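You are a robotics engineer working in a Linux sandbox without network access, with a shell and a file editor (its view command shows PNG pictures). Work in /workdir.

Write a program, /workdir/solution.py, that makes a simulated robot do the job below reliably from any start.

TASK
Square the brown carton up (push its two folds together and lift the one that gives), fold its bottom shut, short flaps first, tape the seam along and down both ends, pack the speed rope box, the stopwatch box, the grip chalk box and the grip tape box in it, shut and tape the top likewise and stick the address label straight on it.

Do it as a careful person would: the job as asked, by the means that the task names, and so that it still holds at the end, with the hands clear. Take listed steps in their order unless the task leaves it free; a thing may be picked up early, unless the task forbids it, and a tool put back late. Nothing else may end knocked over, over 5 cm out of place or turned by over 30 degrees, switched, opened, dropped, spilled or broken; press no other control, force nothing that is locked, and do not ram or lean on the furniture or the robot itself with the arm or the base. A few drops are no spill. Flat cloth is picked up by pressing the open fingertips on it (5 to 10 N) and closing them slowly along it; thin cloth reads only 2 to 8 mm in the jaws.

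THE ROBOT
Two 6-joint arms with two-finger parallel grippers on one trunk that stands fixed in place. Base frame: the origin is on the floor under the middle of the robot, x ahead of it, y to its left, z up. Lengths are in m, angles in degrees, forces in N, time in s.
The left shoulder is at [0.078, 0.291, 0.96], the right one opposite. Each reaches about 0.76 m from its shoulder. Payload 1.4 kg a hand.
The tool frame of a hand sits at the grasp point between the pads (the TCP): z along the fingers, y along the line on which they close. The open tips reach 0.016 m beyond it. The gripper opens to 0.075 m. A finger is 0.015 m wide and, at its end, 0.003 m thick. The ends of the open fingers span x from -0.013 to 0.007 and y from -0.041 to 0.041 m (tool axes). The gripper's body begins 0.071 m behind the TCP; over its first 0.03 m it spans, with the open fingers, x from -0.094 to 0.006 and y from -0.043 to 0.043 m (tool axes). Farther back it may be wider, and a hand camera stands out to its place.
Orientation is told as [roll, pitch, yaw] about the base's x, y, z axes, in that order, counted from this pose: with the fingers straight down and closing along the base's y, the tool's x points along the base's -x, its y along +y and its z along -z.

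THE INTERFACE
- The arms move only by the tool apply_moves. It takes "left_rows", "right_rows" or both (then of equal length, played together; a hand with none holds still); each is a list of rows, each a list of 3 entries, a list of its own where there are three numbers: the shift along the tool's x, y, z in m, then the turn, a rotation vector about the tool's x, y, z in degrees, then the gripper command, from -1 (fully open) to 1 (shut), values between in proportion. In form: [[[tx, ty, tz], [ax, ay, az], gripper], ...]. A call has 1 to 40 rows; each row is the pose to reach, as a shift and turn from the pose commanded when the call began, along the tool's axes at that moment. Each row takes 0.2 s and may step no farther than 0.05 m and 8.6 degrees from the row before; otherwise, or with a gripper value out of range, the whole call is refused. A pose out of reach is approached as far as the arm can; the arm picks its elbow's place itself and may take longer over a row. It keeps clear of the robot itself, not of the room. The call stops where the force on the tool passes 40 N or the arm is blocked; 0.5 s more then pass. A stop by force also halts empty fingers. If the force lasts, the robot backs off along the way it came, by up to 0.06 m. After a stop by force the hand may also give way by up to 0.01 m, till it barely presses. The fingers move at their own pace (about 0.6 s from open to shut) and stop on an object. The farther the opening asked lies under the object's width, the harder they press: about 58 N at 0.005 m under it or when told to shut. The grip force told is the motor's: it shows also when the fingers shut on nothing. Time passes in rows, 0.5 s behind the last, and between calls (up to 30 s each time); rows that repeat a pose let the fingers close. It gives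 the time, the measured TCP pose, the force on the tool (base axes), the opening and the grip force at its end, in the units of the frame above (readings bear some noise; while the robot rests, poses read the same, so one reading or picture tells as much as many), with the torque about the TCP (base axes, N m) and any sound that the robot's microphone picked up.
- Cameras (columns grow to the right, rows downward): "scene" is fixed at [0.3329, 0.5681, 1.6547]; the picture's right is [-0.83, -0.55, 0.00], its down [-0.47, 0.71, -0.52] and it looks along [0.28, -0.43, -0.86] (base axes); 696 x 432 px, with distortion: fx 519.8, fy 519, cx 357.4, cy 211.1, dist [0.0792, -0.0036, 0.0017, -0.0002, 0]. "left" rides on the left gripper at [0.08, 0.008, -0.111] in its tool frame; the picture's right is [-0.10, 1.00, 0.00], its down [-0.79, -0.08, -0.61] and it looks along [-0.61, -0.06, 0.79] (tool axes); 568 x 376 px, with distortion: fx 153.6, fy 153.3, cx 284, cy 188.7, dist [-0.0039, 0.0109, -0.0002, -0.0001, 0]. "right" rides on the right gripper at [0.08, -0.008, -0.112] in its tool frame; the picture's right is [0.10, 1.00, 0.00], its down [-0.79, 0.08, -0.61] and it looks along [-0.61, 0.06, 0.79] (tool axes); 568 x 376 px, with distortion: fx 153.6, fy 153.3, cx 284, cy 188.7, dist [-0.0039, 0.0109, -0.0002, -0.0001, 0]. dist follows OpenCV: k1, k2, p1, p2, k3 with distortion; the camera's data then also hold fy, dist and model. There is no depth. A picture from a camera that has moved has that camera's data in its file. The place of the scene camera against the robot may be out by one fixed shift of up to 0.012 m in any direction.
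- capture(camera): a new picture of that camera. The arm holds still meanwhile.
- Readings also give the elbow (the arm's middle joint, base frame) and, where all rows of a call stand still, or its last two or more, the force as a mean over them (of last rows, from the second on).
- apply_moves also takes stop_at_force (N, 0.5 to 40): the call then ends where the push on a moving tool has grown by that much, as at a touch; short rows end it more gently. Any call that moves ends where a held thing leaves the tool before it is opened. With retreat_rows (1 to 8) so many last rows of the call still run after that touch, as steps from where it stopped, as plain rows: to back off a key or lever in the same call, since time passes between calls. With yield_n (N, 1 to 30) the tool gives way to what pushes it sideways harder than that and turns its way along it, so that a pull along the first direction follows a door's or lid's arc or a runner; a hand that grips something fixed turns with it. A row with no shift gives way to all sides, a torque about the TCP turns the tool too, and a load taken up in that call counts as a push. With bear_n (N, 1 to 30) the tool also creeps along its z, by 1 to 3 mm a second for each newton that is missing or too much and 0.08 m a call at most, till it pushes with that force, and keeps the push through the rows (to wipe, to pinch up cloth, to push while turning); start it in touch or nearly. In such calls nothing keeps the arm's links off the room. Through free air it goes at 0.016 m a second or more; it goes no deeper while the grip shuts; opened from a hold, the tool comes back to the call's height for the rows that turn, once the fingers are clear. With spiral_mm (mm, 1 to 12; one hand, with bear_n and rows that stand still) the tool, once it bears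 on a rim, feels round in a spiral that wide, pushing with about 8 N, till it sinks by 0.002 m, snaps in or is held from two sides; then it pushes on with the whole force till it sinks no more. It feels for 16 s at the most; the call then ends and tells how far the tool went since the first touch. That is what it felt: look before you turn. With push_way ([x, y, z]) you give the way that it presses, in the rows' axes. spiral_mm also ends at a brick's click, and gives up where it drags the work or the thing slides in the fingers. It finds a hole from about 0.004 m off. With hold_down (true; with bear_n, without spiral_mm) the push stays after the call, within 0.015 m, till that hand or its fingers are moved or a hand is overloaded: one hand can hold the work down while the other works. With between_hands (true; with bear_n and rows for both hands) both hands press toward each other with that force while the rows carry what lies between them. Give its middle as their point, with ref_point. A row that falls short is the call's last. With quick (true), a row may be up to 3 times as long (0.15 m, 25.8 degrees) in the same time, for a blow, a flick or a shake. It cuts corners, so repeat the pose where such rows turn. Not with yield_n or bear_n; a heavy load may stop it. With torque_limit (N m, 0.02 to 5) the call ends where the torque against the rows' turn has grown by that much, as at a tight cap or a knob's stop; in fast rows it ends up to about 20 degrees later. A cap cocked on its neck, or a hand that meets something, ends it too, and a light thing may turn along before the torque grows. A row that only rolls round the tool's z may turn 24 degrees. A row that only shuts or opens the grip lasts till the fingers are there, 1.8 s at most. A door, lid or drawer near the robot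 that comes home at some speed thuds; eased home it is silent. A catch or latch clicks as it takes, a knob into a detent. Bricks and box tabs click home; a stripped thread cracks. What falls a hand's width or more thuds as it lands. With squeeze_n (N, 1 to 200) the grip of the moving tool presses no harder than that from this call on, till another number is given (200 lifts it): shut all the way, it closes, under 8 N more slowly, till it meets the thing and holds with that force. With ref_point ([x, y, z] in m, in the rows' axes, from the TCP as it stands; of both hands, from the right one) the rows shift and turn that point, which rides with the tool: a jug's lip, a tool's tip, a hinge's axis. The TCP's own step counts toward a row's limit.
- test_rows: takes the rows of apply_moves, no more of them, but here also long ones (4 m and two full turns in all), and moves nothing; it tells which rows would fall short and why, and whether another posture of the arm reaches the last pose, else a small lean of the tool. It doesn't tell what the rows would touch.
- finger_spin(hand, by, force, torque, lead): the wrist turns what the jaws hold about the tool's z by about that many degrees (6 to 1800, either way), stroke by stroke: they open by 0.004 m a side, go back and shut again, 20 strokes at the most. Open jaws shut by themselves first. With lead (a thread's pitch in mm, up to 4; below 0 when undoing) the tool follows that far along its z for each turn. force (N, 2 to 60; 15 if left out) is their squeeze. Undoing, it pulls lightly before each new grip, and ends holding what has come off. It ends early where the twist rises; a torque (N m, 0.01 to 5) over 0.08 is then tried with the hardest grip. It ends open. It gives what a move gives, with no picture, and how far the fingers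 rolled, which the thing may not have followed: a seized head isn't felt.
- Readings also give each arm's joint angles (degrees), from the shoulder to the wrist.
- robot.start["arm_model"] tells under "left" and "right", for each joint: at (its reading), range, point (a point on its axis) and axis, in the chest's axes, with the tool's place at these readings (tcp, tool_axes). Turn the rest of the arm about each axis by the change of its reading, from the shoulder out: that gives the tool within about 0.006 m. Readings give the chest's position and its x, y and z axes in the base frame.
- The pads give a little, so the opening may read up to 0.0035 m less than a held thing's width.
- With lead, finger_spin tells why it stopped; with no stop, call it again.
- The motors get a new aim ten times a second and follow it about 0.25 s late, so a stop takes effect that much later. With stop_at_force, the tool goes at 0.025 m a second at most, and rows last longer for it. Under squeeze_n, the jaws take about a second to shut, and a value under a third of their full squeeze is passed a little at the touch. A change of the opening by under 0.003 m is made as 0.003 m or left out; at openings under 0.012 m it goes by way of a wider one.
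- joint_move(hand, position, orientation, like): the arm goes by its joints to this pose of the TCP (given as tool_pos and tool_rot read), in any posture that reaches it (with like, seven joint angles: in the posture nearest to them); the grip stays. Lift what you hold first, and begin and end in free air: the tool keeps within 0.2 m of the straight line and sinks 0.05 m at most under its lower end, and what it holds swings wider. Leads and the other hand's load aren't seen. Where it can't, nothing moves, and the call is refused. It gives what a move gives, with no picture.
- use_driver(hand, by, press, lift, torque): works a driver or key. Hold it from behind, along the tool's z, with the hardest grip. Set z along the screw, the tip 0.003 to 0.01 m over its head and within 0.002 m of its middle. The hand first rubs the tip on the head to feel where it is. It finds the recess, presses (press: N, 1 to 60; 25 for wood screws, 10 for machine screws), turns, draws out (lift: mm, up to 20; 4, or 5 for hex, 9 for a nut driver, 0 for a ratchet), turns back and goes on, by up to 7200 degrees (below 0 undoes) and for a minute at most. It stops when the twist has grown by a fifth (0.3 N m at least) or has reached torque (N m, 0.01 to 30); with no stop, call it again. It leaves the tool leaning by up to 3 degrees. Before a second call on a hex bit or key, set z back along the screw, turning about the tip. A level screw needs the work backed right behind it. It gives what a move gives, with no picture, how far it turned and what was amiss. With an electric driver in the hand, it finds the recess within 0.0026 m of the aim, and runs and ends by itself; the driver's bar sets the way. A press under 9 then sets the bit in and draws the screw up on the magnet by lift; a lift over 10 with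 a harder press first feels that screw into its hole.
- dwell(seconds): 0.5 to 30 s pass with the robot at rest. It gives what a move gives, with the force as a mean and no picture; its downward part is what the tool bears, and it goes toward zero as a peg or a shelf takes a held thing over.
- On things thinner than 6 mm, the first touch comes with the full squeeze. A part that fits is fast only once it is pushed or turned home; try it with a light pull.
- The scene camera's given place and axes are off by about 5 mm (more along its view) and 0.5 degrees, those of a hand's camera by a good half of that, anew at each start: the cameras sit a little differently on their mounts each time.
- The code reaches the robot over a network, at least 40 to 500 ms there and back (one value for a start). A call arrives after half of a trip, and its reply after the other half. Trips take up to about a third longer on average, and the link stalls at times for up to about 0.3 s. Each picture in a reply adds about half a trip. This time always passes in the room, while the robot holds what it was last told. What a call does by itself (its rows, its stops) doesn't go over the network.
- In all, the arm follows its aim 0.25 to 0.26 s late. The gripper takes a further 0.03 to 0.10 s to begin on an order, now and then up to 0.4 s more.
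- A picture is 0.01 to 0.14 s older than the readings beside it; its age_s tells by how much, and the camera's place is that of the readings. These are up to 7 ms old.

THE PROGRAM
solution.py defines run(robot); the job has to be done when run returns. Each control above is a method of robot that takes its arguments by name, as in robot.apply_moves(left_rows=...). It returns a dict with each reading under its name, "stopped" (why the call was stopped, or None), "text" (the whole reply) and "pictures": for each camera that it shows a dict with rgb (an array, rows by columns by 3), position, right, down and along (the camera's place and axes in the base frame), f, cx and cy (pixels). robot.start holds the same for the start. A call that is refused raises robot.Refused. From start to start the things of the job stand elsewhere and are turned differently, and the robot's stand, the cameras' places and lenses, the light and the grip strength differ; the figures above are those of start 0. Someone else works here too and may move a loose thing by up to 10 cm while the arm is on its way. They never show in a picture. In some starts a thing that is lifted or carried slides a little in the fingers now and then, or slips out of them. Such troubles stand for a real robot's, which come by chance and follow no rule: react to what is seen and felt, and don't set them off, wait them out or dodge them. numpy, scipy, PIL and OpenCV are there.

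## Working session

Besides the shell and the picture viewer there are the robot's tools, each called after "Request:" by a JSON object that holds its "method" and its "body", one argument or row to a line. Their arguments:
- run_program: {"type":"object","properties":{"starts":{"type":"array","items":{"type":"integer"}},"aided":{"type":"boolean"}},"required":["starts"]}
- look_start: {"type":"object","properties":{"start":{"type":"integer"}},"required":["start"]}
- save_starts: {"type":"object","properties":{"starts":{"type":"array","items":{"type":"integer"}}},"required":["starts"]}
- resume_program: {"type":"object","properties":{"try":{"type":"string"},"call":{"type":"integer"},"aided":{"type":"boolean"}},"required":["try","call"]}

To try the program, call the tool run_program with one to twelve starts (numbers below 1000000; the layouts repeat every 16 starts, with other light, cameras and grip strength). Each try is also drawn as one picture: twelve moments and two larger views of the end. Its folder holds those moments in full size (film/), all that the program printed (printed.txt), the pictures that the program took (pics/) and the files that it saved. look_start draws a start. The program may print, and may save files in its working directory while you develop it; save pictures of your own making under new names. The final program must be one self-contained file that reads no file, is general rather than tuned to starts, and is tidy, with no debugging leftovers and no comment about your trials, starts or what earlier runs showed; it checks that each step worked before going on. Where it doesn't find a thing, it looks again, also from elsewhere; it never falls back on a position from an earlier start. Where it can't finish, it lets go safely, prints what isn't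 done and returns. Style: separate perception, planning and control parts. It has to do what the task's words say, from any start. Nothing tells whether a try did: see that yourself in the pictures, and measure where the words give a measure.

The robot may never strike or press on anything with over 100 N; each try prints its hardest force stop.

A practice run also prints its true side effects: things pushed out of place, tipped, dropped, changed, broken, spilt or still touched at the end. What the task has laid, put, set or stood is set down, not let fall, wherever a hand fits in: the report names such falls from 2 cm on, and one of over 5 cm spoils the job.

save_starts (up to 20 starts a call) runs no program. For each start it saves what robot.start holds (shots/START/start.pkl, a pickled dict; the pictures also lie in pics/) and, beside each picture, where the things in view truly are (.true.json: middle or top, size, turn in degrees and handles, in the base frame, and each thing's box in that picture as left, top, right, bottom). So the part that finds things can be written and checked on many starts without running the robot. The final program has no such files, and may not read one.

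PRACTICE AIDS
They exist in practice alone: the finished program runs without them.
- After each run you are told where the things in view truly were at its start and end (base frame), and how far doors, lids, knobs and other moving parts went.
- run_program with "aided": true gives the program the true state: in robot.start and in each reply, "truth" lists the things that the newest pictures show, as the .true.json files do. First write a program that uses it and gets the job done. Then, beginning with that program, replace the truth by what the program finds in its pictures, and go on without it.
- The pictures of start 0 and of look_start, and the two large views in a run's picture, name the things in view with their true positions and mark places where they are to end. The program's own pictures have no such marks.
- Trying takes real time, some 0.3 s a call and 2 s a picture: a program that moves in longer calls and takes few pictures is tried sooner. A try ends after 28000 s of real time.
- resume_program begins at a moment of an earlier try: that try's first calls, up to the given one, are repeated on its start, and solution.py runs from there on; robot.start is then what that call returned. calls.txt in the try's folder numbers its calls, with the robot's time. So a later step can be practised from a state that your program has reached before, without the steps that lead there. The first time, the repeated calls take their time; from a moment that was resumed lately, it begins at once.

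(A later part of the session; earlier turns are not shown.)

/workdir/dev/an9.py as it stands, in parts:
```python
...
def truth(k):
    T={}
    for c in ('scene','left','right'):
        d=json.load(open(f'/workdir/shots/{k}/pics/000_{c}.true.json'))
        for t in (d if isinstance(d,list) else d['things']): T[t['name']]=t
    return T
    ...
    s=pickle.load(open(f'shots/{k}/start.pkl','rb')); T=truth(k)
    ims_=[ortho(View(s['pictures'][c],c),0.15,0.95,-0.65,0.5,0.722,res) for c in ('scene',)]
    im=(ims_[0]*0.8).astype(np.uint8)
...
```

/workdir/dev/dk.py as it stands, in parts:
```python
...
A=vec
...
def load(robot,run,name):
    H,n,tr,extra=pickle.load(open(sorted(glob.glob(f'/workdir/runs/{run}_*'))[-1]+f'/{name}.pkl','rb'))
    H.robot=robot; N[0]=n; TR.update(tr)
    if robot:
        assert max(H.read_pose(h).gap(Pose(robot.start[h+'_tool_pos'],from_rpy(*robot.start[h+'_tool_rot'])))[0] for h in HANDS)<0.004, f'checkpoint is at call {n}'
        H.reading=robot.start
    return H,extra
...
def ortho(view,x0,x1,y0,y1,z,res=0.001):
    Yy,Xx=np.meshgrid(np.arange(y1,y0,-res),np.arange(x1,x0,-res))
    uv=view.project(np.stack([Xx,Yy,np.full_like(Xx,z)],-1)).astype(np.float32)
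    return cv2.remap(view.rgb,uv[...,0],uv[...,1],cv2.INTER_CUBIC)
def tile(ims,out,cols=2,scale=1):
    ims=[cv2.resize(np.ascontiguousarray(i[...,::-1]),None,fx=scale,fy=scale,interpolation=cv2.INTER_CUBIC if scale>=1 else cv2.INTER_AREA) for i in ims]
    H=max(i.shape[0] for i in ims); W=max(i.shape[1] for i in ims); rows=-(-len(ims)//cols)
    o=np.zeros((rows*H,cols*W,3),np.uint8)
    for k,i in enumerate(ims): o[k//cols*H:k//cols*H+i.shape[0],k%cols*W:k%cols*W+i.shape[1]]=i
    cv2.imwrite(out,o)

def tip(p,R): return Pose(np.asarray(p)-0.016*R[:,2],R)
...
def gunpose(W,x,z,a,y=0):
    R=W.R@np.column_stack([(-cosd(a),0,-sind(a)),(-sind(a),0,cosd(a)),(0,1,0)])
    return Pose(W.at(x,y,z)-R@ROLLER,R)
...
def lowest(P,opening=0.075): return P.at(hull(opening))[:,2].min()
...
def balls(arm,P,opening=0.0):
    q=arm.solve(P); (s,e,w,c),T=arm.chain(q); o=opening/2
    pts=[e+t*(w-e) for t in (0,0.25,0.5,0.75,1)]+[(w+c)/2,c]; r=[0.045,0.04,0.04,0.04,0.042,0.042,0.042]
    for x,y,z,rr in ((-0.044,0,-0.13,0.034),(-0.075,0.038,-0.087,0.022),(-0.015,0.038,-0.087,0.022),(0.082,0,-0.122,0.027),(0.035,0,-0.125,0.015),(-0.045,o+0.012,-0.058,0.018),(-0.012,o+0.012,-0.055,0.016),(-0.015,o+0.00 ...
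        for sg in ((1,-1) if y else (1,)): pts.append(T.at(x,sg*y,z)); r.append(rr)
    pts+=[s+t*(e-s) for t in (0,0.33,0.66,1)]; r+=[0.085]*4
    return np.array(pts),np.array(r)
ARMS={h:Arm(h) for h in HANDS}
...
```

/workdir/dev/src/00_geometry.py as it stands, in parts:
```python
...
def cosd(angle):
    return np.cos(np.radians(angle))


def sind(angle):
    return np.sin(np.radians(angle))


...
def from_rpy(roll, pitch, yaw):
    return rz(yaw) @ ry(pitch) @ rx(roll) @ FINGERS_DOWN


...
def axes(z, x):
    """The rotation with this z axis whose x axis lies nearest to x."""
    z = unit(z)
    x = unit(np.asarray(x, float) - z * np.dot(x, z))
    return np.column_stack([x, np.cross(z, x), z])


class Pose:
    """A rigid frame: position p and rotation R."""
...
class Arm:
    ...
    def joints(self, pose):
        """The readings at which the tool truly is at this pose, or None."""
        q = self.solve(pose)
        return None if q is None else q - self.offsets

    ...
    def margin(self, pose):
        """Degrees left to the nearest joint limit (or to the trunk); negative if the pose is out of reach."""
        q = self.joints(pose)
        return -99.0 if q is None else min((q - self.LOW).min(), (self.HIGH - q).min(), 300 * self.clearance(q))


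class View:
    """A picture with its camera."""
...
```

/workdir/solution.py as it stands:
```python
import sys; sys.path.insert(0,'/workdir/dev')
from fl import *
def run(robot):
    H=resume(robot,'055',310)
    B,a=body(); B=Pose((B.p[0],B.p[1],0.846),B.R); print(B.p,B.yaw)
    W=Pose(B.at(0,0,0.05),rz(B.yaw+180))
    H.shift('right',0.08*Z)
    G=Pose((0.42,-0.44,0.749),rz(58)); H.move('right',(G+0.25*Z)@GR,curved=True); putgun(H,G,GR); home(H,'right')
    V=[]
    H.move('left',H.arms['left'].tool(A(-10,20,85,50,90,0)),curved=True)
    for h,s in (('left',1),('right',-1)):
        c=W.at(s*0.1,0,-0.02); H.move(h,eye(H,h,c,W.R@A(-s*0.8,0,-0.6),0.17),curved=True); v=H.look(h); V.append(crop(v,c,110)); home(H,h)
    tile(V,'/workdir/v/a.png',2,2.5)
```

Request:
{"method": "resume_program", "body": {
  "try": "055_start9",
  "call": 310,
  "aided": true
}}

```text
start 9: the program ran to its end; ended at 603 s after 15 calls; force stops 0; side effects: none; picture: runs/056_start9/film.png
truly, at the start (base frame, m): brown carton middle [0.385, 0.005, 0.724], turned -90.0 degrees; speed rope box middle [0.447, 0.346, 0.738], turned 101.0 degrees; brown carton inside top [0.343, 0.005, 0.8], turned -90.0 degrees; stopwatch box middle [0.315, 0.2, 0.734], turned 3.0 degrees; grip chalk box middle [0.476, 0.181, 0.738], turned 15.0 degrees; grip tape box middle [0.598, 0.126, 0.737], turned -85.0 degrees; address label middle [0.586, -0.26, 0.795], turned -90.0 degrees; red tape gun middle [0.414, -0.426, 0.749], turned 10.0 degrees; brown carton left bottom flap middle [0.303, 0.03, 0.73], turned to 0.0 degrees (shut 90.0, open 0.0); brown carton left wall middle [0.385, 0.03, 0.73], turned to 2.0 degrees (shut 90.0, open 0.0); brown carton front bottom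 flap middle [0.299, 0.005, 0.724], turned to 0.0 degrees (shut 90.0, open 0.0); brown carton left top flap middle [0.467, 0.03, 0.73], turned to 0.0 degrees (shut 90.0, open 0.0); brown carton front top flap middle [0.471, 0.005, 0.724], turned to 0.0 degrees (shut 90.0, open 0.0); brown carton right bottom flap middle [0.303, -0.17, 0.726], turned to -0.0 degrees (shut 90.0, open 0.0); game ball middle [0.305, -0.715, 0.733], turned 90.0 degrees; brown carton right wall middle [0.385, -0.17, 0.726], turned to 2.0 degrees (shut 90.0, open 0.0)
truly, at the end (base frame, m): brown carton middle [0.439, -0.146, 0.846], turned -65.0 degrees; speed rope box middle [0.447, 0.346, 0.738], turned 101.0 degrees; brown carton inside top [0.509, -0.114, 0.887], turned -65.0 degrees; stopwatch box middle [0.315, 0.2, 0.734], turned 3.0 degrees; grip chalk box middle [0.476, 0.181, 0.738], turned 15.0 degrees; grip tape box middle [0.598, 0.126, 0.737], turned -85.0 degrees; address label middle [0.586, -0.26, 0.795], turned -90.0 degrees; brown carton front bottom flap middle [0.474, -0.13, 0.893], turned to 90.3 degrees (shut 90.0, open 0.0); brown carton right bottom flap middle [0.537, -0.173, 0.889], turned to 90.0 degrees (shut 90.0, open 0.0); brown carton right wall middle [0.552, -0.208, 0.845], turned to 88.6 degrees (shut 90.0, open 0.0); brown carton back bottom flap middle [0.546, -0.101, 0.892], turned to 90.2 degrees (shut 90.0, open 0.0); brown carton left bottom flap middle [0.482, -0.058, 0.889], turned to 90.0 degrees (shut 90.0, open 0.0); brown carton front top flap middle [0.437, -0.147, 0.76], turned to -1.5 degrees (shut 90.0, open 0.0); brown carton right top flap middle [0.55, -0.208, 0.763], turned to 1.5 degrees (shut 90.0, open 0.0); brown carton back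 wall middle [0.58, -0.085, 0.844], turned to 91.4 degrees (shut 90.0, open 0.0); brown carton left wall middle [0.467, -0.023, 0.845], turned to 88.6 degrees (shut 90.0, open 0.0)
truly, parts that move: brown carton left bottom flap turns from 90 (shut) to 0 (open) degrees: 0 at the start, 0 to 90.1 on the way, 90 at the end; brown carton left wall turns from 90 (shut) to 0 (open) degrees: 2 at the start, 2 to 88.6 on the way, 88.6 at the end; brown carton front bottom flap turns from 90 (shut) to 0 (open) degrees: 0 at the start, 0 to 90.3 on the way, 90.3 at the end; brown carton left top flap turns from 90 (shut) to 0 (open) degrees: 0 at the start, 0 to 0 on the way, -0 at the end; brown carton front top flap turns from 90 (shut) to 0 (open) degrees: 0 at the start, -3 to 0.4 on the way, -1.5 at the end; brown carton right bottom flap turns from 90 (shut) to 0 (open) degrees: -0 at the start, -0 to 90 on the way, 90 at the end; brown carton right wall turns from 90 (shut) to 0 (open) degrees: 2 at the start, 2 to 88.6 on the way, 88.6 at the end; brown carton back bottom flap turns from 90 (shut) to 0 (open) degrees: 90.3 at the start, 90.2 to 90.3 on the way, 90.2 at the end
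[ 0.4574 -0.0783  0.846 ] -58.00000000000001
```

View /workdir/v/a.png

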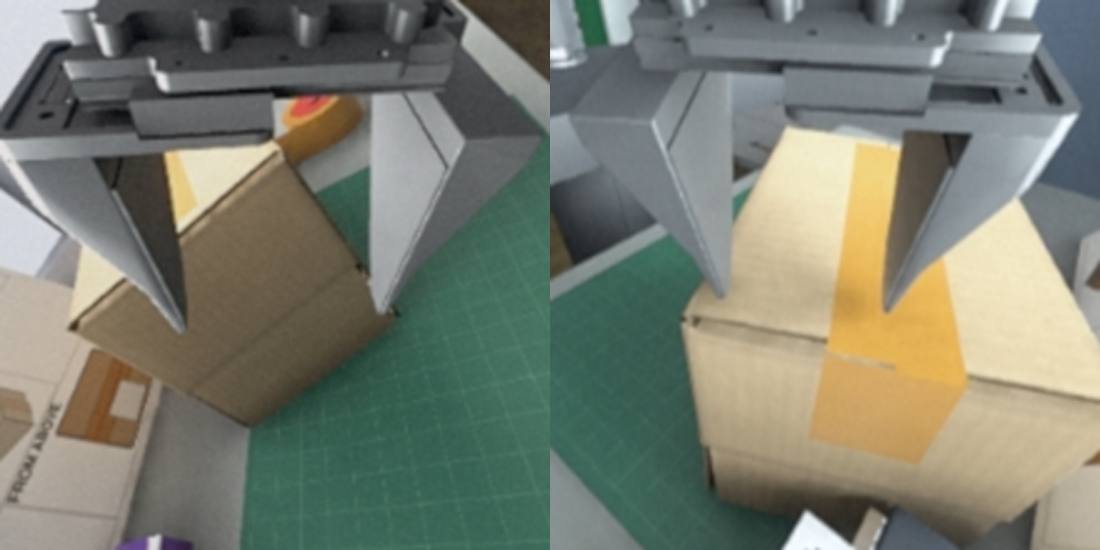

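```bash
cd /workdir
cat > dev/an20.py <<'E'
import sys; sys.path.insert(0,'/workdir/dev')
from fl import *
import itertools
GB=np.array([(0.038+0.026*cosd(t),0.009+0.026*sind(t),0) for t in range(0,360,45)]+[(0.1,-0.03,0),(0.13,-0.035,0),(0.09,-0.01,0),(-0.06,-0.017,0),(-0.1,-0.017,0),(-0.14,-0.017,0)])
GBR=np.array([0.034]*8+[0.03]*3+[0.018]*3)
R_,L_=ARMS['right'],ARMS['left']
def holders(W):
    out=[]
    for (wx,wy),az,b,sp in itertools.product(((-0.06,0),(0,-0.055),(0.06,-0.055),(-0.06,-0.055)),(-150,-120,-90,-60,-30,0),(10,30,50,65),(0,90,180,270)):
        d=A(cosd(az),sind(az),0); R=axes(-sind(b)*d-cosd(b)*Z,-Z)@rz(sp); P=W@tip(A(wx,wy,0),R); m=L_.margin(P)
        if m>5 and lowest(P,0)>W.p[2]-0.008: out.append(((wx,wy,az,b,sp),m,*balls(L_,P,0)))
    return out
res=[]
for x,y,hd in itertools.product((0.45,0.50),(-0.04,-0.10,-0.16),(105,120,135,150,165)):
    Ws=[Pose((x,y,top),rz(hd)) for top in (0.896,0.821)]; HS=None
    for rev,p,af in itertools.product((1,0),(-30,-15,0,20),(15,33)):
        g=Pose(A(-0.055,-0.017,-0.006),from_rpy(0,p,180*rev))
        start=min(max(R_.margin(gunpose(W,px,pz,a)@g) for a in As) for W in Ws for px,pz,As in ((-0.115,-0.05,(95,110)),(-0.115,0.024,(95,80)),(0,0.012,(50,65,80))))
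        path=[(0.09,0.012,max(af,25)+5),(0.122,0.02,af),(0.113,-0.05,af),(0.125,-0.05,af+15)]
        fin=min(R_.margin(gunpose(W,*q)@g) for W in Ws for q in path)
        if min(start,fin)<2: continue
        if HS is None: HS=[holders(W) for W in Ws]
        best=[]
        for W,hs in zip(Ws,HS):
            P=[];R=[]
            for q in path:
                G=gunpose(W,*q); pp,r=balls(R_,G@g,0.02); P+=[pp,G.at(GB)]; R+=[r,GBR]
            P=np.vstack(P);R=np.concatenate(R)
            best.append(max([(round(1e3*(np.linalg.norm(bp[:,None]-P[None],axis=-1)-br[:,None]-R[None]).min()),round(m),k) for k,m,bp,br in hs],default=(-999,)))
        res.append((min(b[0] for b in best),x,y,hd,rev,p,af,round(start),round(fin),best))
for r in sorted(res)[::-1][:30]: print(r)
E
time python3 dev/an20.py
```

```text
(32, 0.5, -0.1, 150, 1, 20, 33, 29, 2, [(32, 43, (0.06, -0.055, -60, 50, 270)), (45, 20, (0, -0.055, -60, 50, 270))])
(32, 0.5, -0.16, 150, 1, 20, 33, 17, 2, [(32, 41, (0.06, -0.055, -60, 50, 270)), (32, 45, (0.06, -0.055, -60, 50, 270))])
(31, 0.5, -0.04, 150, 1, 20, 33, 31, 2, [(31, 40, (0.06, -0.055, -60, 50, 270)), (32, 40, (0.06, -0.055, -60, 50, 270))])
(-21, 0.5, -0.04, 135, 1, 0, 33, 37, 2, [(-21, 46, (0.06, -0.055, -30, 50, 270)), (-14, 51, (0.06, -0.055, -30, 30, 0))])
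(-21, 0.5, -0.1, 135, 1, 20, 33, 43, 11, [(-21, 50, (0.06, -0.055, -30, 50, 270)), (-10, 19, (0.06, -0.055, -60, 30, 180))])
(-21, 0.5, -0.16, 135, 1, 20, 33, 37, 11, [(-21, 54, (0.06, -0.055, -30, 50, 270)), (-3, 13, (0.06, -0.055, -60, 30, 180))])
(-22, 0.5, -0.04, 135, 1, 20, 33, 49, 11, [(-22, 46, (0.06, -0.055, -30, 50, 270)), (-15, 51, (0.06, -0.055, -30, 30, 0))])
(-22, 0.5, -0.1, 105, 1, 0, 15, 21, 8, [(-22, 5, (-0.06, 0, 0, 50, 90)), (-13, 5, (-0.06, 0, 0, 50, 90))])
(-27, 0.45, -0.16, 120, 1, 20, 33, 44, 13, [(-27, 46, (0.06, -0.055, 0, 30, 270)), (-21, 45, (0.06, -0.055, -30, 50, 270))])
(-33, 0.5, -0.04, 120, 1, 0, 33, 27, 8, [(-33, 14, (-0.06, 0, 0, 50, 90)), (-19, 10, (0.06, -0.055, -30, 30, 180))])
(-33, 0.5, -0.1, 120, 1, 0, 33, 27, 7, [(-33, 41, (0.06, -0.055, 0, 30, 270)), (-27, 52, (0.06, -0.055, 0, 30, 270))])
(-34, 0.45, -0.1, 120, 1, 20, 33, 49, 13, [(-34, 52, (0.06, -0.055, 0, 50, 270)), (-27, 56, (0.06, -0.055, 0, 30, 270))])
(-34, 0.45, -0.16, 105, 1, 0, 33, 17, 8, [(-34, 55, (0.06, -0.055, 0, 50, 270)), (-28, 12, (-0.06, 0, 0, 50, 90))])
(-35, 0.5, -0.1, 120, 1, 20, 33, 56, 21, [(-35, 54, (0.06, -0.055, 0, 50, 270)), (-32, 52, (0.06, -0.055, 0, 30, 270))])
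(-36, 0.5, -0.16, 105, 1, 0, 33, 21, 18, [(-36, 35, (0.06, -0.055, 0, 50, 270)), (-34, 42, (0.06, -0.055, 0, 50, 270))])
(-36, 0.45, -0.1, 105, 1, 0, 33, 17, 9, [(-36, 51, (0.06, -0.055, 0, 50, 270)), (-23, 8, (-0.06, 0, 0, 50, 90))])
(-38, 0.5, -0.16, 105, 1, 0, 15, 21, 7, [(-38, 35, (0.06, -0.055, 0, 50, 270)), (-15, 9, (-0.06, 0, 0, 50, 90))])
(-40, 0.5, -0.16, 120, 1, 20, 33, 48, 20, [(-40, 49, (0.06, -0.055, 0, 50, 270)), (-31, 38, (0.06, -0.055, 0, 30, 270))])
(-40, 0.5, -0.16, 120, 1, 0, 33, 29, 5, [(-40, 49, (0.06, -0.055, 0, 50, 270)), (-27, 38, (0.06, -0.055, 0, 30, 270))])
(-43, 0.5, -0.04, 105, 1, 0, 15, 21, 9, [(-43, 46, (0.06, -0.055, 0, 50, 270)), (-22, 41, (0.06, -0.055, 0, 30, 0))])
(-44, 0.5, -0.1, 105, 1, 0, 33, 21, 19, [(-44, 46, (0.06, -0.055, 0, 50, 270)), (-23, 5, (-0.06, 0, 0, 50, 90))])
(-46, 0.5, -0.04, 120, 1, 20, 33, 64, 22, [(-46, 55, (0.06, -0.055, 0, 50, 270)), (-36, 55, (0.06, -0.055, 0, 50, 270))])
(-49, 0.45, -0.04, 120, 1, 20, 33, 53, 13, [(-49, 57, (0.06, -0.055, 0, 50, 270)), (-38, 52, (0.06, -0.055, 0, 50, 270))])
(-50, 0.45, -0.16, 105, 1, 20, 15, 46, 5, [(-50, 55, (0.06, -0.055, 0, 50, 270)), (-34, 55, (0.06, -0.055, 0, 50, 270))])
(-56, 0.5, -0.04, 105, 1, 0, 33, 21, 19, [(-56, 46, (0.06, -0.055, 0, 50, 270)), (-35, 46, (0.06, -0.055, 0, 50, 270))])
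(-56, 0.5, -0.16, 105, 1, 20, 15, 52, 15, [(-56, 35, (0.06, -0.055, 0, 50, 270)), (-36, 42, (0.06, -0.055, 0, 50, 270))])
(-57, 0.45, -0.16, 105, 1, 20, 33, 46, 20, [(-57, 55, (0.06, -0.055, 0, 50, 270)), (-35, 55, (0.06, -0.055, 0, 50, 270))])
(-58, 0.45, -0.04, 105, 1, 0, 33, 17, 9, [(-58, 47, (0.06, -0.055, 0, 50, 270)), (-32, 52, (0.06, -0.055, 0, 30, 0))])
(-58, 0.45, -0.1, 105, 1, 20, 15, 43, 6, [(-58, 8, (-0.06, 0, 0, 50, 90)), (-34, 51, (0.06, -0.055, 0, 50, 270))])
(-65, 0.45, -0.1, 105, 1, 20, 33, 43, 18, [(-65, 51, (0.06, -0.055, 0, 50, 270)), (-58, 51, (0.06, -0.055, 0, 50, 270))])
real	0m2.770s
user	0m2.836s
sys	0m0.056s
```

```bash
cd /workdir; python3 - <<'E'
import re
s=open('dev/an20.py').read()
s=s.replace("itertools.product((0.45,0.50),(-0.04,-0.10,-0.16),(105,120,135,150,165))","itertools.product((0.46,0.50,0.53),(-0.095,),(135,140,145,150,160))").replace("itertools.product((1,0),(-30,-15,0,20),(15,33))","itertools.product((1,),(10,20,30,40),(25,33,42))")
s=s.replace("(-150,-120,-90,-60,-30,0),(10,30,50,65)","(-105,-90,-75,-60,-45,-30),(30,45,60,70)").replace("((-0.06,0),(0,-0.055),(0.06,-0.055),(-0.06,-0.055))","((-0.06,0),(0,-0.05),(0.05,-0.05),(-0.05,-0.05))")
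s=s.replace("round(fin),best))","round(fin),best,np.round(R_.joints(gunpose(Ws[1],*path[2])@g)).astype(int).tolist()))")
s=s.replace("for r in sorted(res)[::-1][:30]: print(r)","for r in sorted([r for r in res if r[0]>10],key=lambda r:-min(r[7],r[8]))[:22]: print(r)")
open('dev/an21.py','w').write(s)
E
python3 dev/an21.py
```

```text
(18, 0.53, -0.095, 140, 1, 20, 42, 38, 26, [(19, 16, (0.05, -0.05, -60, 45, 180)), (18, 35, (0.05, -0.05, -45, 60, 270))], [64, 19, 136, -50, 118, -42])
(32, 0.53, -0.095, 145, 1, 20, 42, 23, 23, [(32, 21, (0.05, -0.05, -60, 60, 270)), (32, 29, (0.05, -0.05, -60, 60, 270))], [63, 15, 144, -54, 112, -44])
(19, 0.5, -0.095, 140, 1, 30, 42, 31, 22, [(19, 21, (0.05, -0.05, -60, 60, 270)), (20, 14, (0.05, -0.05, -60, 45, 180))], [71, 17, 130, -31, 131, -34])
(18, 0.53, -0.095, 140, 1, 10, 42, 36, 20, [(19, 16, (0.05, -0.05, -60, 45, 180)), (18, 35, (0.05, -0.05, -45, 60, 270))], [61, 22, 143, -68, 109, -46])
(19, 0.5, -0.095, 140, 1, 20, 42, 39, 19, [(19, 21, (0.05, -0.05, -60, 60, 270)), (20, 14, (0.05, -0.05, -60, 45, 180))], [69, 17, 139, -50, 123, -41])
(19, 0.5, -0.095, 140, 1, 10, 42, 36, 17, [(19, 21, (0.05, -0.05, -60, 60, 270)), (20, 14, (0.05, -0.05, -60, 45, 180))], [66, 20, 146, -69, 114, -46])
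(32, 0.5, -0.095, 145, 1, 20, 42, 36, 17, [(32, 31, (0.05, -0.05, -60, 60, 270)), (39, 12, (0, -0.05, -60, 60, 270))], [68, 12, 146, -54, 117, -43])
(32, 0.53, -0.095, 145, 1, 10, 42, 32, 17, [(32, 21, (0.05, -0.05, -60, 60, 270)), (32, 29, (0.05, -0.05, -60, 60, 270))], [60, 19, 149, -71, 102, -47])
(18, 0.46, -0.095, 140, 1, 40, 42, 28, 16, [(21, 30, (0.05, -0.05, -60, 60, 270)), (18, 37, (0.05, -0.05, -45, 60, 270))], [77, 17, 120, -5, 141, -19])
(32, 0.5, -0.095, 145, 1, 10, 42, 32, 15, [(32, 31, (0.05, -0.05, -60, 60, 270)), (39, 12, (0, -0.05, -60, 60, 270))], [65, 17, 152, -72, 107, -46])
(52, 0.5, -0.095, 150, 1, 20, 42, 29, 15, [(52, 30, (0, -0.05, -60, 60, 270)), (52, 34, (0, -0.05, -60, 60, 270))], [67, 7, 153, -56, 111, -45])
(29, 0.46, -0.095, 140, 1, 30, 42, 45, 14, [(29, 13, (0.05, -0.05, -75, 45, 180)), (31, 30, (0.05, -0.05, -60, 60, 270))], [77, 14, 132, -28, 136, -30])
(32, 0.53, -0.095, 150, 1, 10, 42, 28, 14, [(32, 33, (0.05, -0.05, -60, 60, 270)), (32, 33, (0.05, -0.05, -60, 60, 270))], [57, 15, 155, -74, 94, -48])
(29, 0.46, -0.095, 140, 1, 20, 42, 39, 13, [(29, 13, (0.05, -0.05, -75, 45, 180)), (31, 30, (0.05, -0.05, -60, 60, 270))], [76, 15, 142, -49, 130, -39])
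(49, 0.46, -0.095, 145, 1, 30, 42, 41, 13, [(49, 10, (0, -0.05, -75, 45, 180)), (49, 32, (0, -0.05, -60, 60, 270))], [78, 9, 140, -32, 132, -33])
(52, 0.5, -0.095, 150, 1, 10, 42, 28, 13, [(52, 30, (0, -0.05, -60, 60, 270)), (52, 34, (0, -0.05, -60, 60, 270))], [63, 13, 159, -75, 100, -47])
(62, 0.46, -0.095, 150, 1, 30, 42, 28, 12, [(62, 17, (0, -0.05, -75, 45, 180)), (68, 6, (0, -0.05, -75, 60, 270))], [78, 3, 147, -36, 128, -36])
(49, 0.46, -0.095, 145, 1, 20, 42, 36, 11, [(49, 10, (0, -0.05, -75, 45, 180)), (49, 32, (0, -0.05, -60, 60, 270))], [76, 10, 149, -53, 125, -40])
(31, 0.53, -0.095, 145, 1, 20, 33, 23, 11, [(32, 21, (0.05, -0.05, -60, 60, 270)), (31, 8, (0.05, -0.05, -60, 45, 180))], [69, 24, 143, -65, 120, -52])
(29, 0.46, -0.095, 140, 1, 10, 42, 36, 10, [(29, 13, (0.05, -0.05, -75, 45, 180)), (31, 30, (0.05, -0.05, -60, 60, 270))], [74, 18, 149, -70, 121, -44])
(62, 0.46, -0.095, 150, 1, 20, 42, 32, 10, [(62, 17, (0, -0.05, -75, 45, 180)), (68, 6, (0, -0.05, -75, 60, 270))], [75, 5, 156, -55, 119, -42])
(32, 0.5, -0.095, 145, 1, 30, 42, 10, 19, [(32, 31, (0.05, -0.05, -60, 60, 270)), (39, 12, (0, -0.05, -60, 60, 270))], [70, 11, 138, -35, 126, -37])
```

```bash
cd /workdir; cat dev/an9.py | head -12; python3 - <<'E'
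import sys; sys.path.insert(0,'dev')
import json,glob
for f in glob.glob('shots/9/**/*.true.json',recursive=True)[:1]:
    d=json.load(open(f)); 
    for t in (d if isinstance(d,list) else d.get('things',d)): print({k:v for k,v in t.items() if k!='box'})
E
```

```text
import sys; sys.path.insert(0,'/workdir/dev')
from dk import *
def truth(k):
    T={}
    for c in ('scene','left','right'):
        d=json.load(open(f'/workdir/shots/{k}/pics/000_{c}.true.json'))
        for t in (d if isinstance(d,list) else d['things']): T[t['name']]=t
    return T
if __name__=='__main__':
  ims=[]; res=0.0028
  for k in range(16):
    s=pickle.load(open(f'shots/{k}/start.pkl','rb')); T=truth(k)
{'name': 'brown carton', 'centre': [0.385, 0.005, 0.724], 'size': [0.2, 0.096, 0.004], 'yaw': -90.0, 'tilt': 0, 'foot_top_z': [0.722, 0.725]}
{'name': 'speed rope box', 'centre': [0.447, 0.346, 0.738], 'size': [0.15, 0.048, 0.036], 'yaw': 101.0, 'tilt': 0, 'foot_top_z': [0.72, 0.756]}
{'name': 'brown carton inside', 'top': [0.343, 0.005, 0.8], 'size': [0.188, 0.138], 'yaw': -90.0}
{'name': 'stopwatch box', 'centre': [0.315, 0.2, 0.734], 'size': [0.085, 0.056, 0.028], 'yaw': 3.0, 'tilt': 0, 'foot_top_z': [0.72, 0.748]}
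{'name': 'grip chalk box', 'centre': [0.476, 0.181, 0.738], 'size': [0.07, 0.052, 0.036], 'yaw': 15.0, 'tilt': 0, 'foot_top_z': [0.72, 0.756]}
{'name': 'grip tape box', 'centre': [0.598, 0.126, 0.737], 'size': [0.09, 0.046, 0.034], 'yaw': -85.0, 'tilt': 0, 'foot_top_z': [0.72, 0.754]}
{'name': 'address label', 'centre': [0.586, -0.26, 0.795], 'size': [0.06, 0.085, 0.0], 'yaw': -90.0, 'tilt': 0, 'foot_top_z': [0.794, 0.796]}
{'name': 'red tape gun', 'centre': [0.414, -0.426, 0.749], 'size': [0.307, 0.125, 0.058], 'yaw': 10.0, 'tilt': 0, 'foot_top_z': [0.72, 0.778], 'handles': [[0.325, -0.459, 0.749]]}
{'name': 'brown carton left bottom flap', 'centre': [0.303, 0.03, 0.73], 'handles': [[0.273, 0.006, 0.731]], 'moves': 'turns', 'axis': [0.0, -1.0, 0.03], 'pivot': [0.341, 0.03, 0.73], 'now': 0.0, 'shut_open': [90.0, 0.0]}
{'name': 'brown carton left wall', 'centre': [0.385, 0.03, 0.73], 'moves': 'turns', 'axis': [-1.0, 0.0, 0.0], 'pivot': [0.385, -0.045, 0.731], 'now': 2.0, 'shut_open': [90.0, 0.0]}
{'name': 'brown carton front bottom flap', 'centre': [0.299, 0.005, 0.724], 'handles': [[0.269, 0.037, 0.724]], 'moves': 'turns', 'axis': [0.0, 1.0, 0.0], 'pivot': [0.337, 0.005, 0.724], 'now': 0.0, 'shut_open': [90.0, 0.0]}
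{'name': 'brown carton left top flap', 'centre': [0.467, 0.03, 0.73], 'handles': [[0.497, 0.03, 0.73]], 'moves': 'turns', 'axis': [0.0, 1.0, -0.03], 'pivot': [0.429, 0.03, 0.73], 'now': 0.0, 'shut_open': [90.0, 0.0]}
{'name': 'brown carton front top flap', 'centre': [0.471, 0.005, 0.724], 'handles': [[0.501, 0.005, 0.724]], 'moves': 'turns', 'axis': [0.0, -1.0, 0.0], 'pivot': [0.433, 0.005, 0.724], 'now': 0.0, 'shut_open': [90.0, 0.0]}
{'name': 'brown carton right bottom flap', 'centre': [0.303, -0.17, 0.726], 'handles': [[0.273, -0.146, 0.726]], 'moves': 'turns', 'axis': [0.0, 1.0, -0.03], 'pivot': [0.341, -0.17, 0.726], 'now': -0.0, 'shut_open': [90.0, 0.0]}
{'name': 'game ball', 'centre': [0.305, -0.715, 0.733], 'size': [0.02, 0.02, 0.02], 'yaw': 90.0, 'tilt': 0, 'foot_top_z': [0.723, 0.743]}
{'name': 'brown carton right wall', 'centre': [0.385, -0.17, 0.726], 'moves': 'turns', 'axis': [-1.0, 0.0, 0.0], 'pivot': [0.385, -0.095, 0.725], 'now': 2.0, 'shut_open': [90.0, 0.0]}
```

```bash
cd /workdir; cat > dev/an22.py <<'E'
import sys; sys.path.insert(0,'/workdir/dev')
from an9 import *
res=0.003; x1,y1=0.95,0.6; ims=[]
def px(p): return (int((y1-p[1])/res),int((x1-p[0])/res))
def rect(im,c,s,yaw,col,t=1):
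    P=Pose((c[0],c[1],0),rz(yaw)); cv2.polylines(im,[np.array([px(P.at(a*s[0]/2,b*s[1]/2,0)) for a,b in((1,1),(1,-1),(-1,-1),(-1,1))])],True,col,t)
for k in range(16):
    s=pickle.load(open(f'shots/{k}/start.pkl','rb')); T=truth(k)
    v=View(s['pictures']['scene'],'scene'); im=np.ascontiguousarray(ortho(v,0.2,x1,-0.65,y1,0.722,res))
    for n,t in T.items():
        if 'size' in t and 'carton' not in n.replace('carton leaflet',''): rect(im,t['centre'],t['size'],t['yaw'],(255,0,0) if 'label' in n else (0,0,255))
    rect(im,(0.49,-0.08),(0.205,0.155),145,(255,255,0))
    cv2.putText(im,str(k),(3,18),0,0.6,(255,0,255),2); ims.append(im)
tile(ims,'v/a.png',4,1)
E
python3 dev/an22.py
```

```text
(no output)
```

View /workdir/v/a.png

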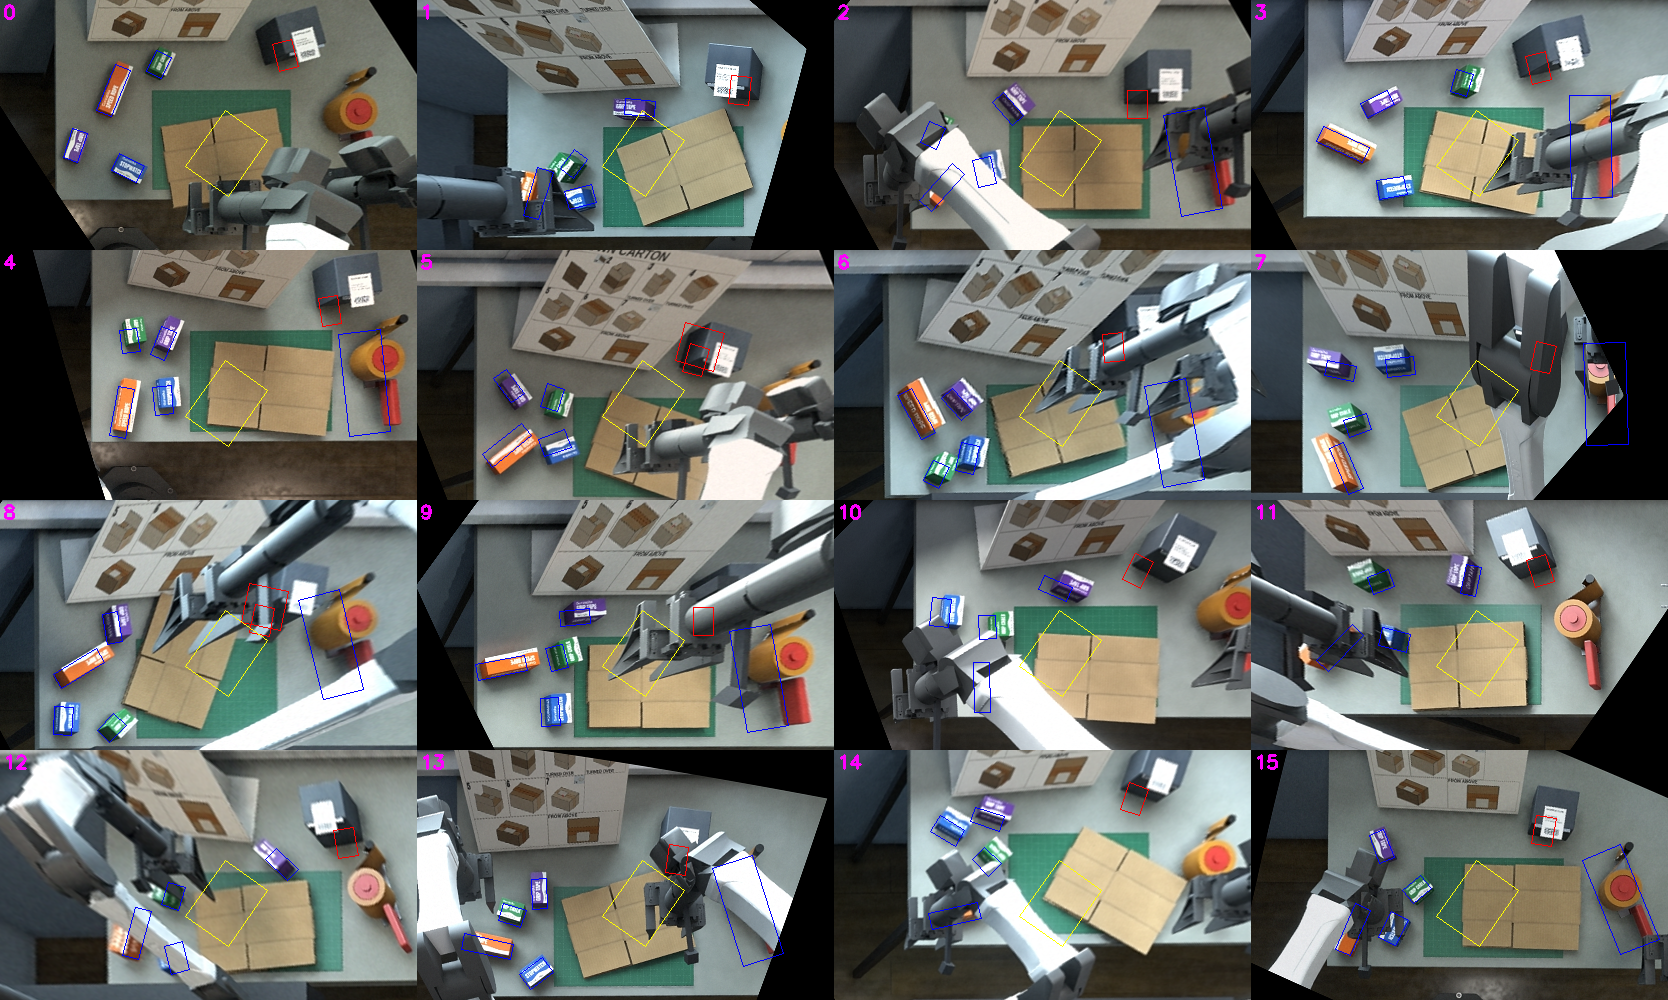

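```bash
cd /workdir
for r in 010 025 033 045 046 047 050 051 052; do echo "#### $r"; tail -n +3 runs/${r}_*/solution.py; done
```

```text
#### 010
def run(robot):
    H=fresh(robot,9); C=Pose(TR['C']['centre'],rz(TR['C']['yaw'])); C.p[2]=0.722
    RL=from_rpy(-42,-10,0); u=C.R[:,0]
    def RR(a): return from_rpy(18-0.3*a,-10,0)
    H.follow(curved=True,left=[Way(tip(C.at(-0.115,0,0.12),RL),SHUT)],right=[Way(tip(C.at(0.275,0,0.12),RR(0)),SHUT)])
    H.follow(left=[tip(C.at(-0.115,0,0.02),RL)],right=[tip(C.at(0.275,0,0.02),RR(0))],rest=3)
    H.follow(left=[Way(tip(C.at(-0.115,0,0.0),RL),push=-2*Z)],right=[tip(C.at(0.275,0,0.003),RR(0))],speed=0.03,rest=3); show(H)
    H.follow(left=[tip(C.at(-0.104,0,0),RL)],right=[tip(C.at(0.253,0,0.003),RR(0))],speed=0.03,rest=3); show(H)
    def ways(a):
        d=C.R@A(0.2+0.15*cosd(a),0,0.15*sind(a)); L=np.linalg.norm(d); d/=L
        F=min(22,0.7*L/(0.03*sind(max(a,1)))+1)
        c=C.at(0.1+0.15*cosd(a),0,0.004+0.15*sind(a)); R=RR(a); at=A(0,0.005,0.010)
        return Way(push=F*(d@u)*u-2*Z),Way(Pose(c-R@at,R),push=-F*d,at=at)
    last=2
    for a in (2,10,20,30,45,60,75,90):
        w=[ways(x) for x in np.linspace(last,a,4)[1:]]; last=a
        H.follow(left=[x[0] for x in w],right=[x[1] for x in w],speed=0.04,rest=2); show(H)
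        H.look('right'); carton(a)
    H.look('scene'); H.look('left')
    save('sq',H,C=C)
    for a in (75,60,45):
        w=[ways(x) for x in np.linspace(last,a,4)[1:]]; last=a
        for x in w: x[0].push=-2*Z; x[1].push=FREE
        H.follow(left=[x[0] for x in w],right=[x[1] for x in w],speed=0.04,rest=2); show(H,'right')
        H.look('right'); carton(a)
    H.shift('right',A(0,-0.05,0.03)); H.look('right'); carton(); H.call('dwell',seconds=10); H.look('scene'); carton()
#### 025
def run(robot):
    H,e=load(robot,'010','sq')
    C=Pose(TR['C']['centre'],rz(TR['C']['yaw'])); C.p[2]=0.722
    def way(a,F,out=0):
        d=C.R@A(0.2+0.15*cosd(a),0,0.15*sind(a)); d=unit(unit(d)+0.4*Z)
        c=C.at(0.1+(0.152+out)*cosd(a)+0.003+out,0,0.005+(0.152+out)*sind(a)); R=from_rpy(-9,-10-np.clip(a-96,0,30)*0.7,0); at=A(0,0.005,0.004)
        return Way(Pose(c-R@at,R),push=-F*d,at=at)
    H.move('right',way(102,3),speed=0.04)
    H.move('left',Way(push=FREE),Way(H.target('left')+A(0,0.06,0.07)),H.target('left')+A(-0.05,0.25,0.2))
    H.move('right',*[way(a,3) for a in np.linspace(102,130,7)[1:]],speed=0.04,rest=3); H.look('right'); print(short())
    for a in (120,110,100,90):
        H.move('right',way(a+5,0,0.004),way(a,0,0.004),speed=0.04,rest=3); H.look('right'); print('  back',a,short())
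    H.shift('right',A(0,-0.05,0.04),speed=0.08); H.look('right'); print(short()); H.call('dwell',seconds=10); H.look('right'); print(short())
#### 033
from an13 import tool,onedge
def run(robot):
    H=resume(robot,'025',38); a=79.6; h='right'
    C=Pose(TR['C']['centre'],rz(TR['C']['yaw'])); C.p[2]=0.722
    T0=Pose(C.at(0.146*cosd(a),0,0.002+0.146*sind(a)-0.073),C.R)
    g=lambda T,bend,depth=0.055: tool(T,bend,0.0,30,1,depth)
    P=g(T0,45); back=-C.R[:,1]
    H.move(h,Way(P+0.04*back+0.06*Z-0.12*Y,OPEN),P+0.04*back-0.015*Z,curved=True); H.move(h,P-0.015*Z,speed=0.06); H.look(h); carton()
    H.move(h,Way(P,grip_for(0.03)),speed=0.04); H.set_grip(h,SHUT,20); show(H,h); H.look(h); carton(); H.look('left')
    H.load[h]=(0.7,A(0,0,0))
    e0=T0.at(0,0.123,0); e0[2]=0.722; yaw=-90; e1=A(0.45-0.075,-0.06,0.722)
    def T(phi,t,lift): return onedge(e0+t*(e1-e0)+lift*Z,C.yaw+t*(yaw-C.yaw),phi)
    for phi,t,lift,bend,f in ((20,0.3,0,30,0),(33,0.7,0.005,15,0),(33,1,0.005,10,0),(35,1,0,10,1),(50,1,0,0,2),(65,1,0,0,2),(80,1,0,0,1)):
        H.move(h,Way(g(T(phi,t,lift),bend),push=-f*Z),speed=0.08,rest=2); H.look('scene'); print(phi,T(phi,t,lift).at(0,0,-0.073),end=''); carton()
    show(H,h); H.load[h]=None
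    H.move(h,*[Way(grip=grip_for(w),push=FREE) for w in (0.015,0.03,0.045,0.06,0.075)],rest=2); H.look('scene'); carton()
    H.move(h,g(T(84,1,0),0,0.11),speed=0.06); H.look(h); H.look('left'); H.look('scene'); carton()
#### 045
def run(robot):
    H=resume(robot,'041',93)
    B=Pose((0.445,-0.054,0.846),rz(-89))
    H.follow(speed=0.05,left=[Way(fold(B,'left',th,out=o)[0],push=FREE) for th,o in ((90,0),(70,0),(60,0.06))],right=[Way(push=-2*Z)]*3)
    take(H,B,'left',-1); H.look('left'); state('front taken'); leave(H,'right'); H.shift('right',A(-0.03,-0.12,0))
    B,a=body(); print(B.p,B.yaw,a); B=Pose(H.pose('left').p,rz(-89)); B=Pose(B.at(0.04,0.076,0),B.R); B.p[2]=0.846; print(B.p)
    crease(H,B,'right',[(0,0,0,.064),(8,.15,0,.064),(16,.25,0,.064),(32,.22,0,.062),(60,.22,0,.058),(90,.22,0,.052),(110,.25,0,.05),(125,.25,0,.05),(140,.25,0,.05)],True)
    take(H,B,'right',-1); leave(H,'left'); H.shift('left',A(0,0.08,0.02))
    crease(H,B,'left',[(62,0,0,.055),(75,.2,0,.055),(90,.22,0,.052),(110,.25,0,.05),(125,.25,0,.05),(140,.25,0,.05)],True)
    H.look('scene')
#### 046
def run(robot):
    H=resume(robot,'045',147)
    B=Pose((0.441,-0.052,0.846),rz(-90))
    take(H,B,'left',-1); H.look('left'); state('front taken'); leave(H,'right'); H.shift('right',A(0,-0.1,0))
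    crease(H,B,'right',[(5,0,-.046,.064),(10,.15,-.046,.064),(18,.25,-.046,.064),(32,.22,-.04,.062),(45,.22,-.035,.06),(60,.22,-.02,.058),(90,.22,0,.052),(110,.25,0,.05),(125,.25,0,.05),(140,.25,0,.05)],True)
    H.look('scene')
#### 047
def run(robot):
    H=resume(robot,'046',177)
    B0=Pose((0.445,-0.052,0.846),rz(-89)); B=Pose((0.445,-0.05,0.846),rz(-60))
    H.move('right',H.target('right')+A(-0.03,-0.1,0.04))
    G=B0.inverse()@H.target('left')
    H.move('left',Way(push=FREE),*[B0.blend(B,t)@G for t in (0.33,0.66,1)],speed=0.06,rest=3); H.look('left'); state('turned')
    leave(H,'left'); H.look('left'); state('left'); B,a=body() if not hasattr(robot,'MOCK') else (B,90); print(B.p,B.yaw)
    def ways(th,M,r=0.058,out=0,up=0):
        w={h:longfold(B,h,th,r,out) for h in HANDS}
        print('  clear',round(between(w['left'][0],w['right'][0]),3),[round(ARMS[h].margin(w[h][0])) for h in HANDS])
        return {h:[Way(T+up*Z,SHUT,M/r*n)] for h,(T,n) in w.items()}
    H.move('left',ways(0,0,out=0.015,up=0.045)['left'][0],curved=True); H.move('right',ways(0,0,out=0.015,up=0.045)['right'][0],curved=True)
    H.follow(speed=0.06,rest=2,**ways(0,0,out=0.012)); H.look('scene'); state('before')
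    for th,M in ((3,.15),(10,.3),(20,.35),(35,.35),(55,.35),(75,.35),(88,.35)):
        H.follow(speed=0.04,rest=3,**ways(th,M)); H.look('scene'); state(th); force(H)
    H.look('left'); H.look('right')
#### 050
def run(robot):
    H=resume(robot,'047',183)
    B=Pose((0.4425,-0.049,0.846),rz(-61))
    def see(tag): H.look('scene'); state(tag); force(H)
    far=turn_flap(H,B,'left',1,68,see); next(far); see('pinched')
    H.move('right',Way(presser(B,0.1),OPEN),curved=True); H.move('right',presser(B,0.03),Way(presser(B,0),push=-3*Z),speed=0.06,rest=3); see('pressed'); H.look('right')
    next(far)
    H.move('right',Way(presser(B,0.02)-0.01*B.R[:,1],push=FREE),presser(B,0.1),presser(B,0.1)+A(-0.02,-0.2,0.02),speed=0.08); see('lifted')
    next(far)
    H.shift('left',0.04*Z-0.05*B.R[:,1]-0.02*B.R[:,0])
    for _ in turn_flap(H,B,'left',-1,68,see): pass
    H.look('left')
#### 051
def run(robot):
    H=resume(robot,'050',220)
    B=Pose((0.448,-0.047,0.846),rz(-62))
    def see(tag): H.look('scene'); state(tag); force(H)
    def ways(th,M,r=0.055,out=0,up=0):
        w={h:longfold(B,h,th,r,out) for h in HANDS}
        return {h:[Way(T+up*Z,SHUT,M/r*n)] for h,(T,n) in w.items()}
    H.shift('left',0.05*Z-0.02*B.R[:,0])
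    H.follow(curved=True,**ways(28,0,out=0.015,up=0.04)); H.follow(speed=0.06,rest=2,**ways(28,0,out=0.012))
    for th,M in ((35,.1),(45,.25),(60,.32),(75,.33),(92,.4)): H.follow(speed=0.04,rest=1,**ways(th,M))
    see('shut')
    for th in (70,50): H.follow(speed=0.05,**ways(th,0))
    H.follow(**ways(45,0,out=0.03,up=0.02)); see('free')
    H.follow(left=[H.target('left')+A(0,0.1,0.02)],right=[H.target('right')+A(0,-0.15,0.02)])
    takegun(H,truegun(),GN); H.shift('right',0.04*Z); putgun(H,Pose(A(0.42,-0.44,0.749),rz(58)),GN); H.look('right'); gun(H)
    takegun(H,Pose(A(0.42,-0.44,0.749),rz(58)) if hasattr(robot,'MOCK') else truegun(),GR); H.shift('right',0.12*Z,rest=3); H.look('right'); gun(H); print((H.pose('right')@GR.inverse()).p)
    H.move('left',Way(straddle(B,-0.06,0.07),OPEN),curved=True); H.move('left',straddle(B,-0.06,0.035),Way(straddle(B,-0.06,0.015),push=-10*Z),Way(straddle(B,-0.06),push=-22*Z),speed=0.04,rest=3); see('straddle'); H.look('left')
#### 052
def run(robot):
    H=resume(robot,'051',233)
    B=Pose((0.442,-0.049,0.846),rz(-61))
    def see(tag): H.look('scene'); state(tag); force(H)
    home(H)
    takegun(H,truegun(),GN); H.shift('right',0.04*Z); putgun(H,Pose(A(0.42,-0.44,0.749),rz(58)),GN); H.look('right'); gun(H)
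    takegun(H,Pose(A(0.42,-0.44,0.749),rz(58)) if hasattr(robot,'MOCK') else truegun(),GR); H.shift('right',0.12*Z,rest=3); H.look('right'); gun(H); print((H.pose('right')@GR.inverse()).p)
    H.move('left',Way(straddle(B,-0.06,0.07),OPEN),curved=True); H.move('left',straddle(B,-0.06,0.035),Way(straddle(B,-0.06,0.015),push=-10*Z),Way(straddle(B,-0.06),push=-22*Z),speed=0.04,rest=3); see('straddle'); H.look('left')
    W=Pose(B.at(0,0,0.05),rz(119)); L=H.target('left'); V=[]
    def step(x,z,a,f=(0,0),look=True,**k):
        F=W.R@A(f[0],0,f[1])
        H.follow(right=[Way(gunpose(W,x,z,a)@GR,push=F,at=GR.local(ROLLER))],left=[Way(L,push=-22*Z-0.5*f[0]*W.R[:,0])],**{'speed':0.04,'rest':3,**k})
        if not look: return
        G=H.pose('right')@GR.inverse(); V.append(H.look('left')); state((x,z,a,f)); force(H); print('     roller by arm',np.round(W.local(G.at(ROLLER)),4)); others()
        V.append(H.look('scene')); V[-1].c=V[-2].c=G.at(ROLLER)
    step(-0.16,-0.03,95,look=False,curved=True,speed=0.1); step(-0.125,-0.05,95); step(-0.115,-0.05,95,(6,0)); step(-0.115,-0.005,95,(6,0))
    step(-0.1115,0.0085,90,(4,-4),look=False); step(-0.1,0.012,85,(2,-6)); step(-0.04,0.012,75,(2,-6))
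    tile([crop(v,v.c,70) for v in V[1::2]+V[::2]],'/workdir/v/a.png',5,2)
```

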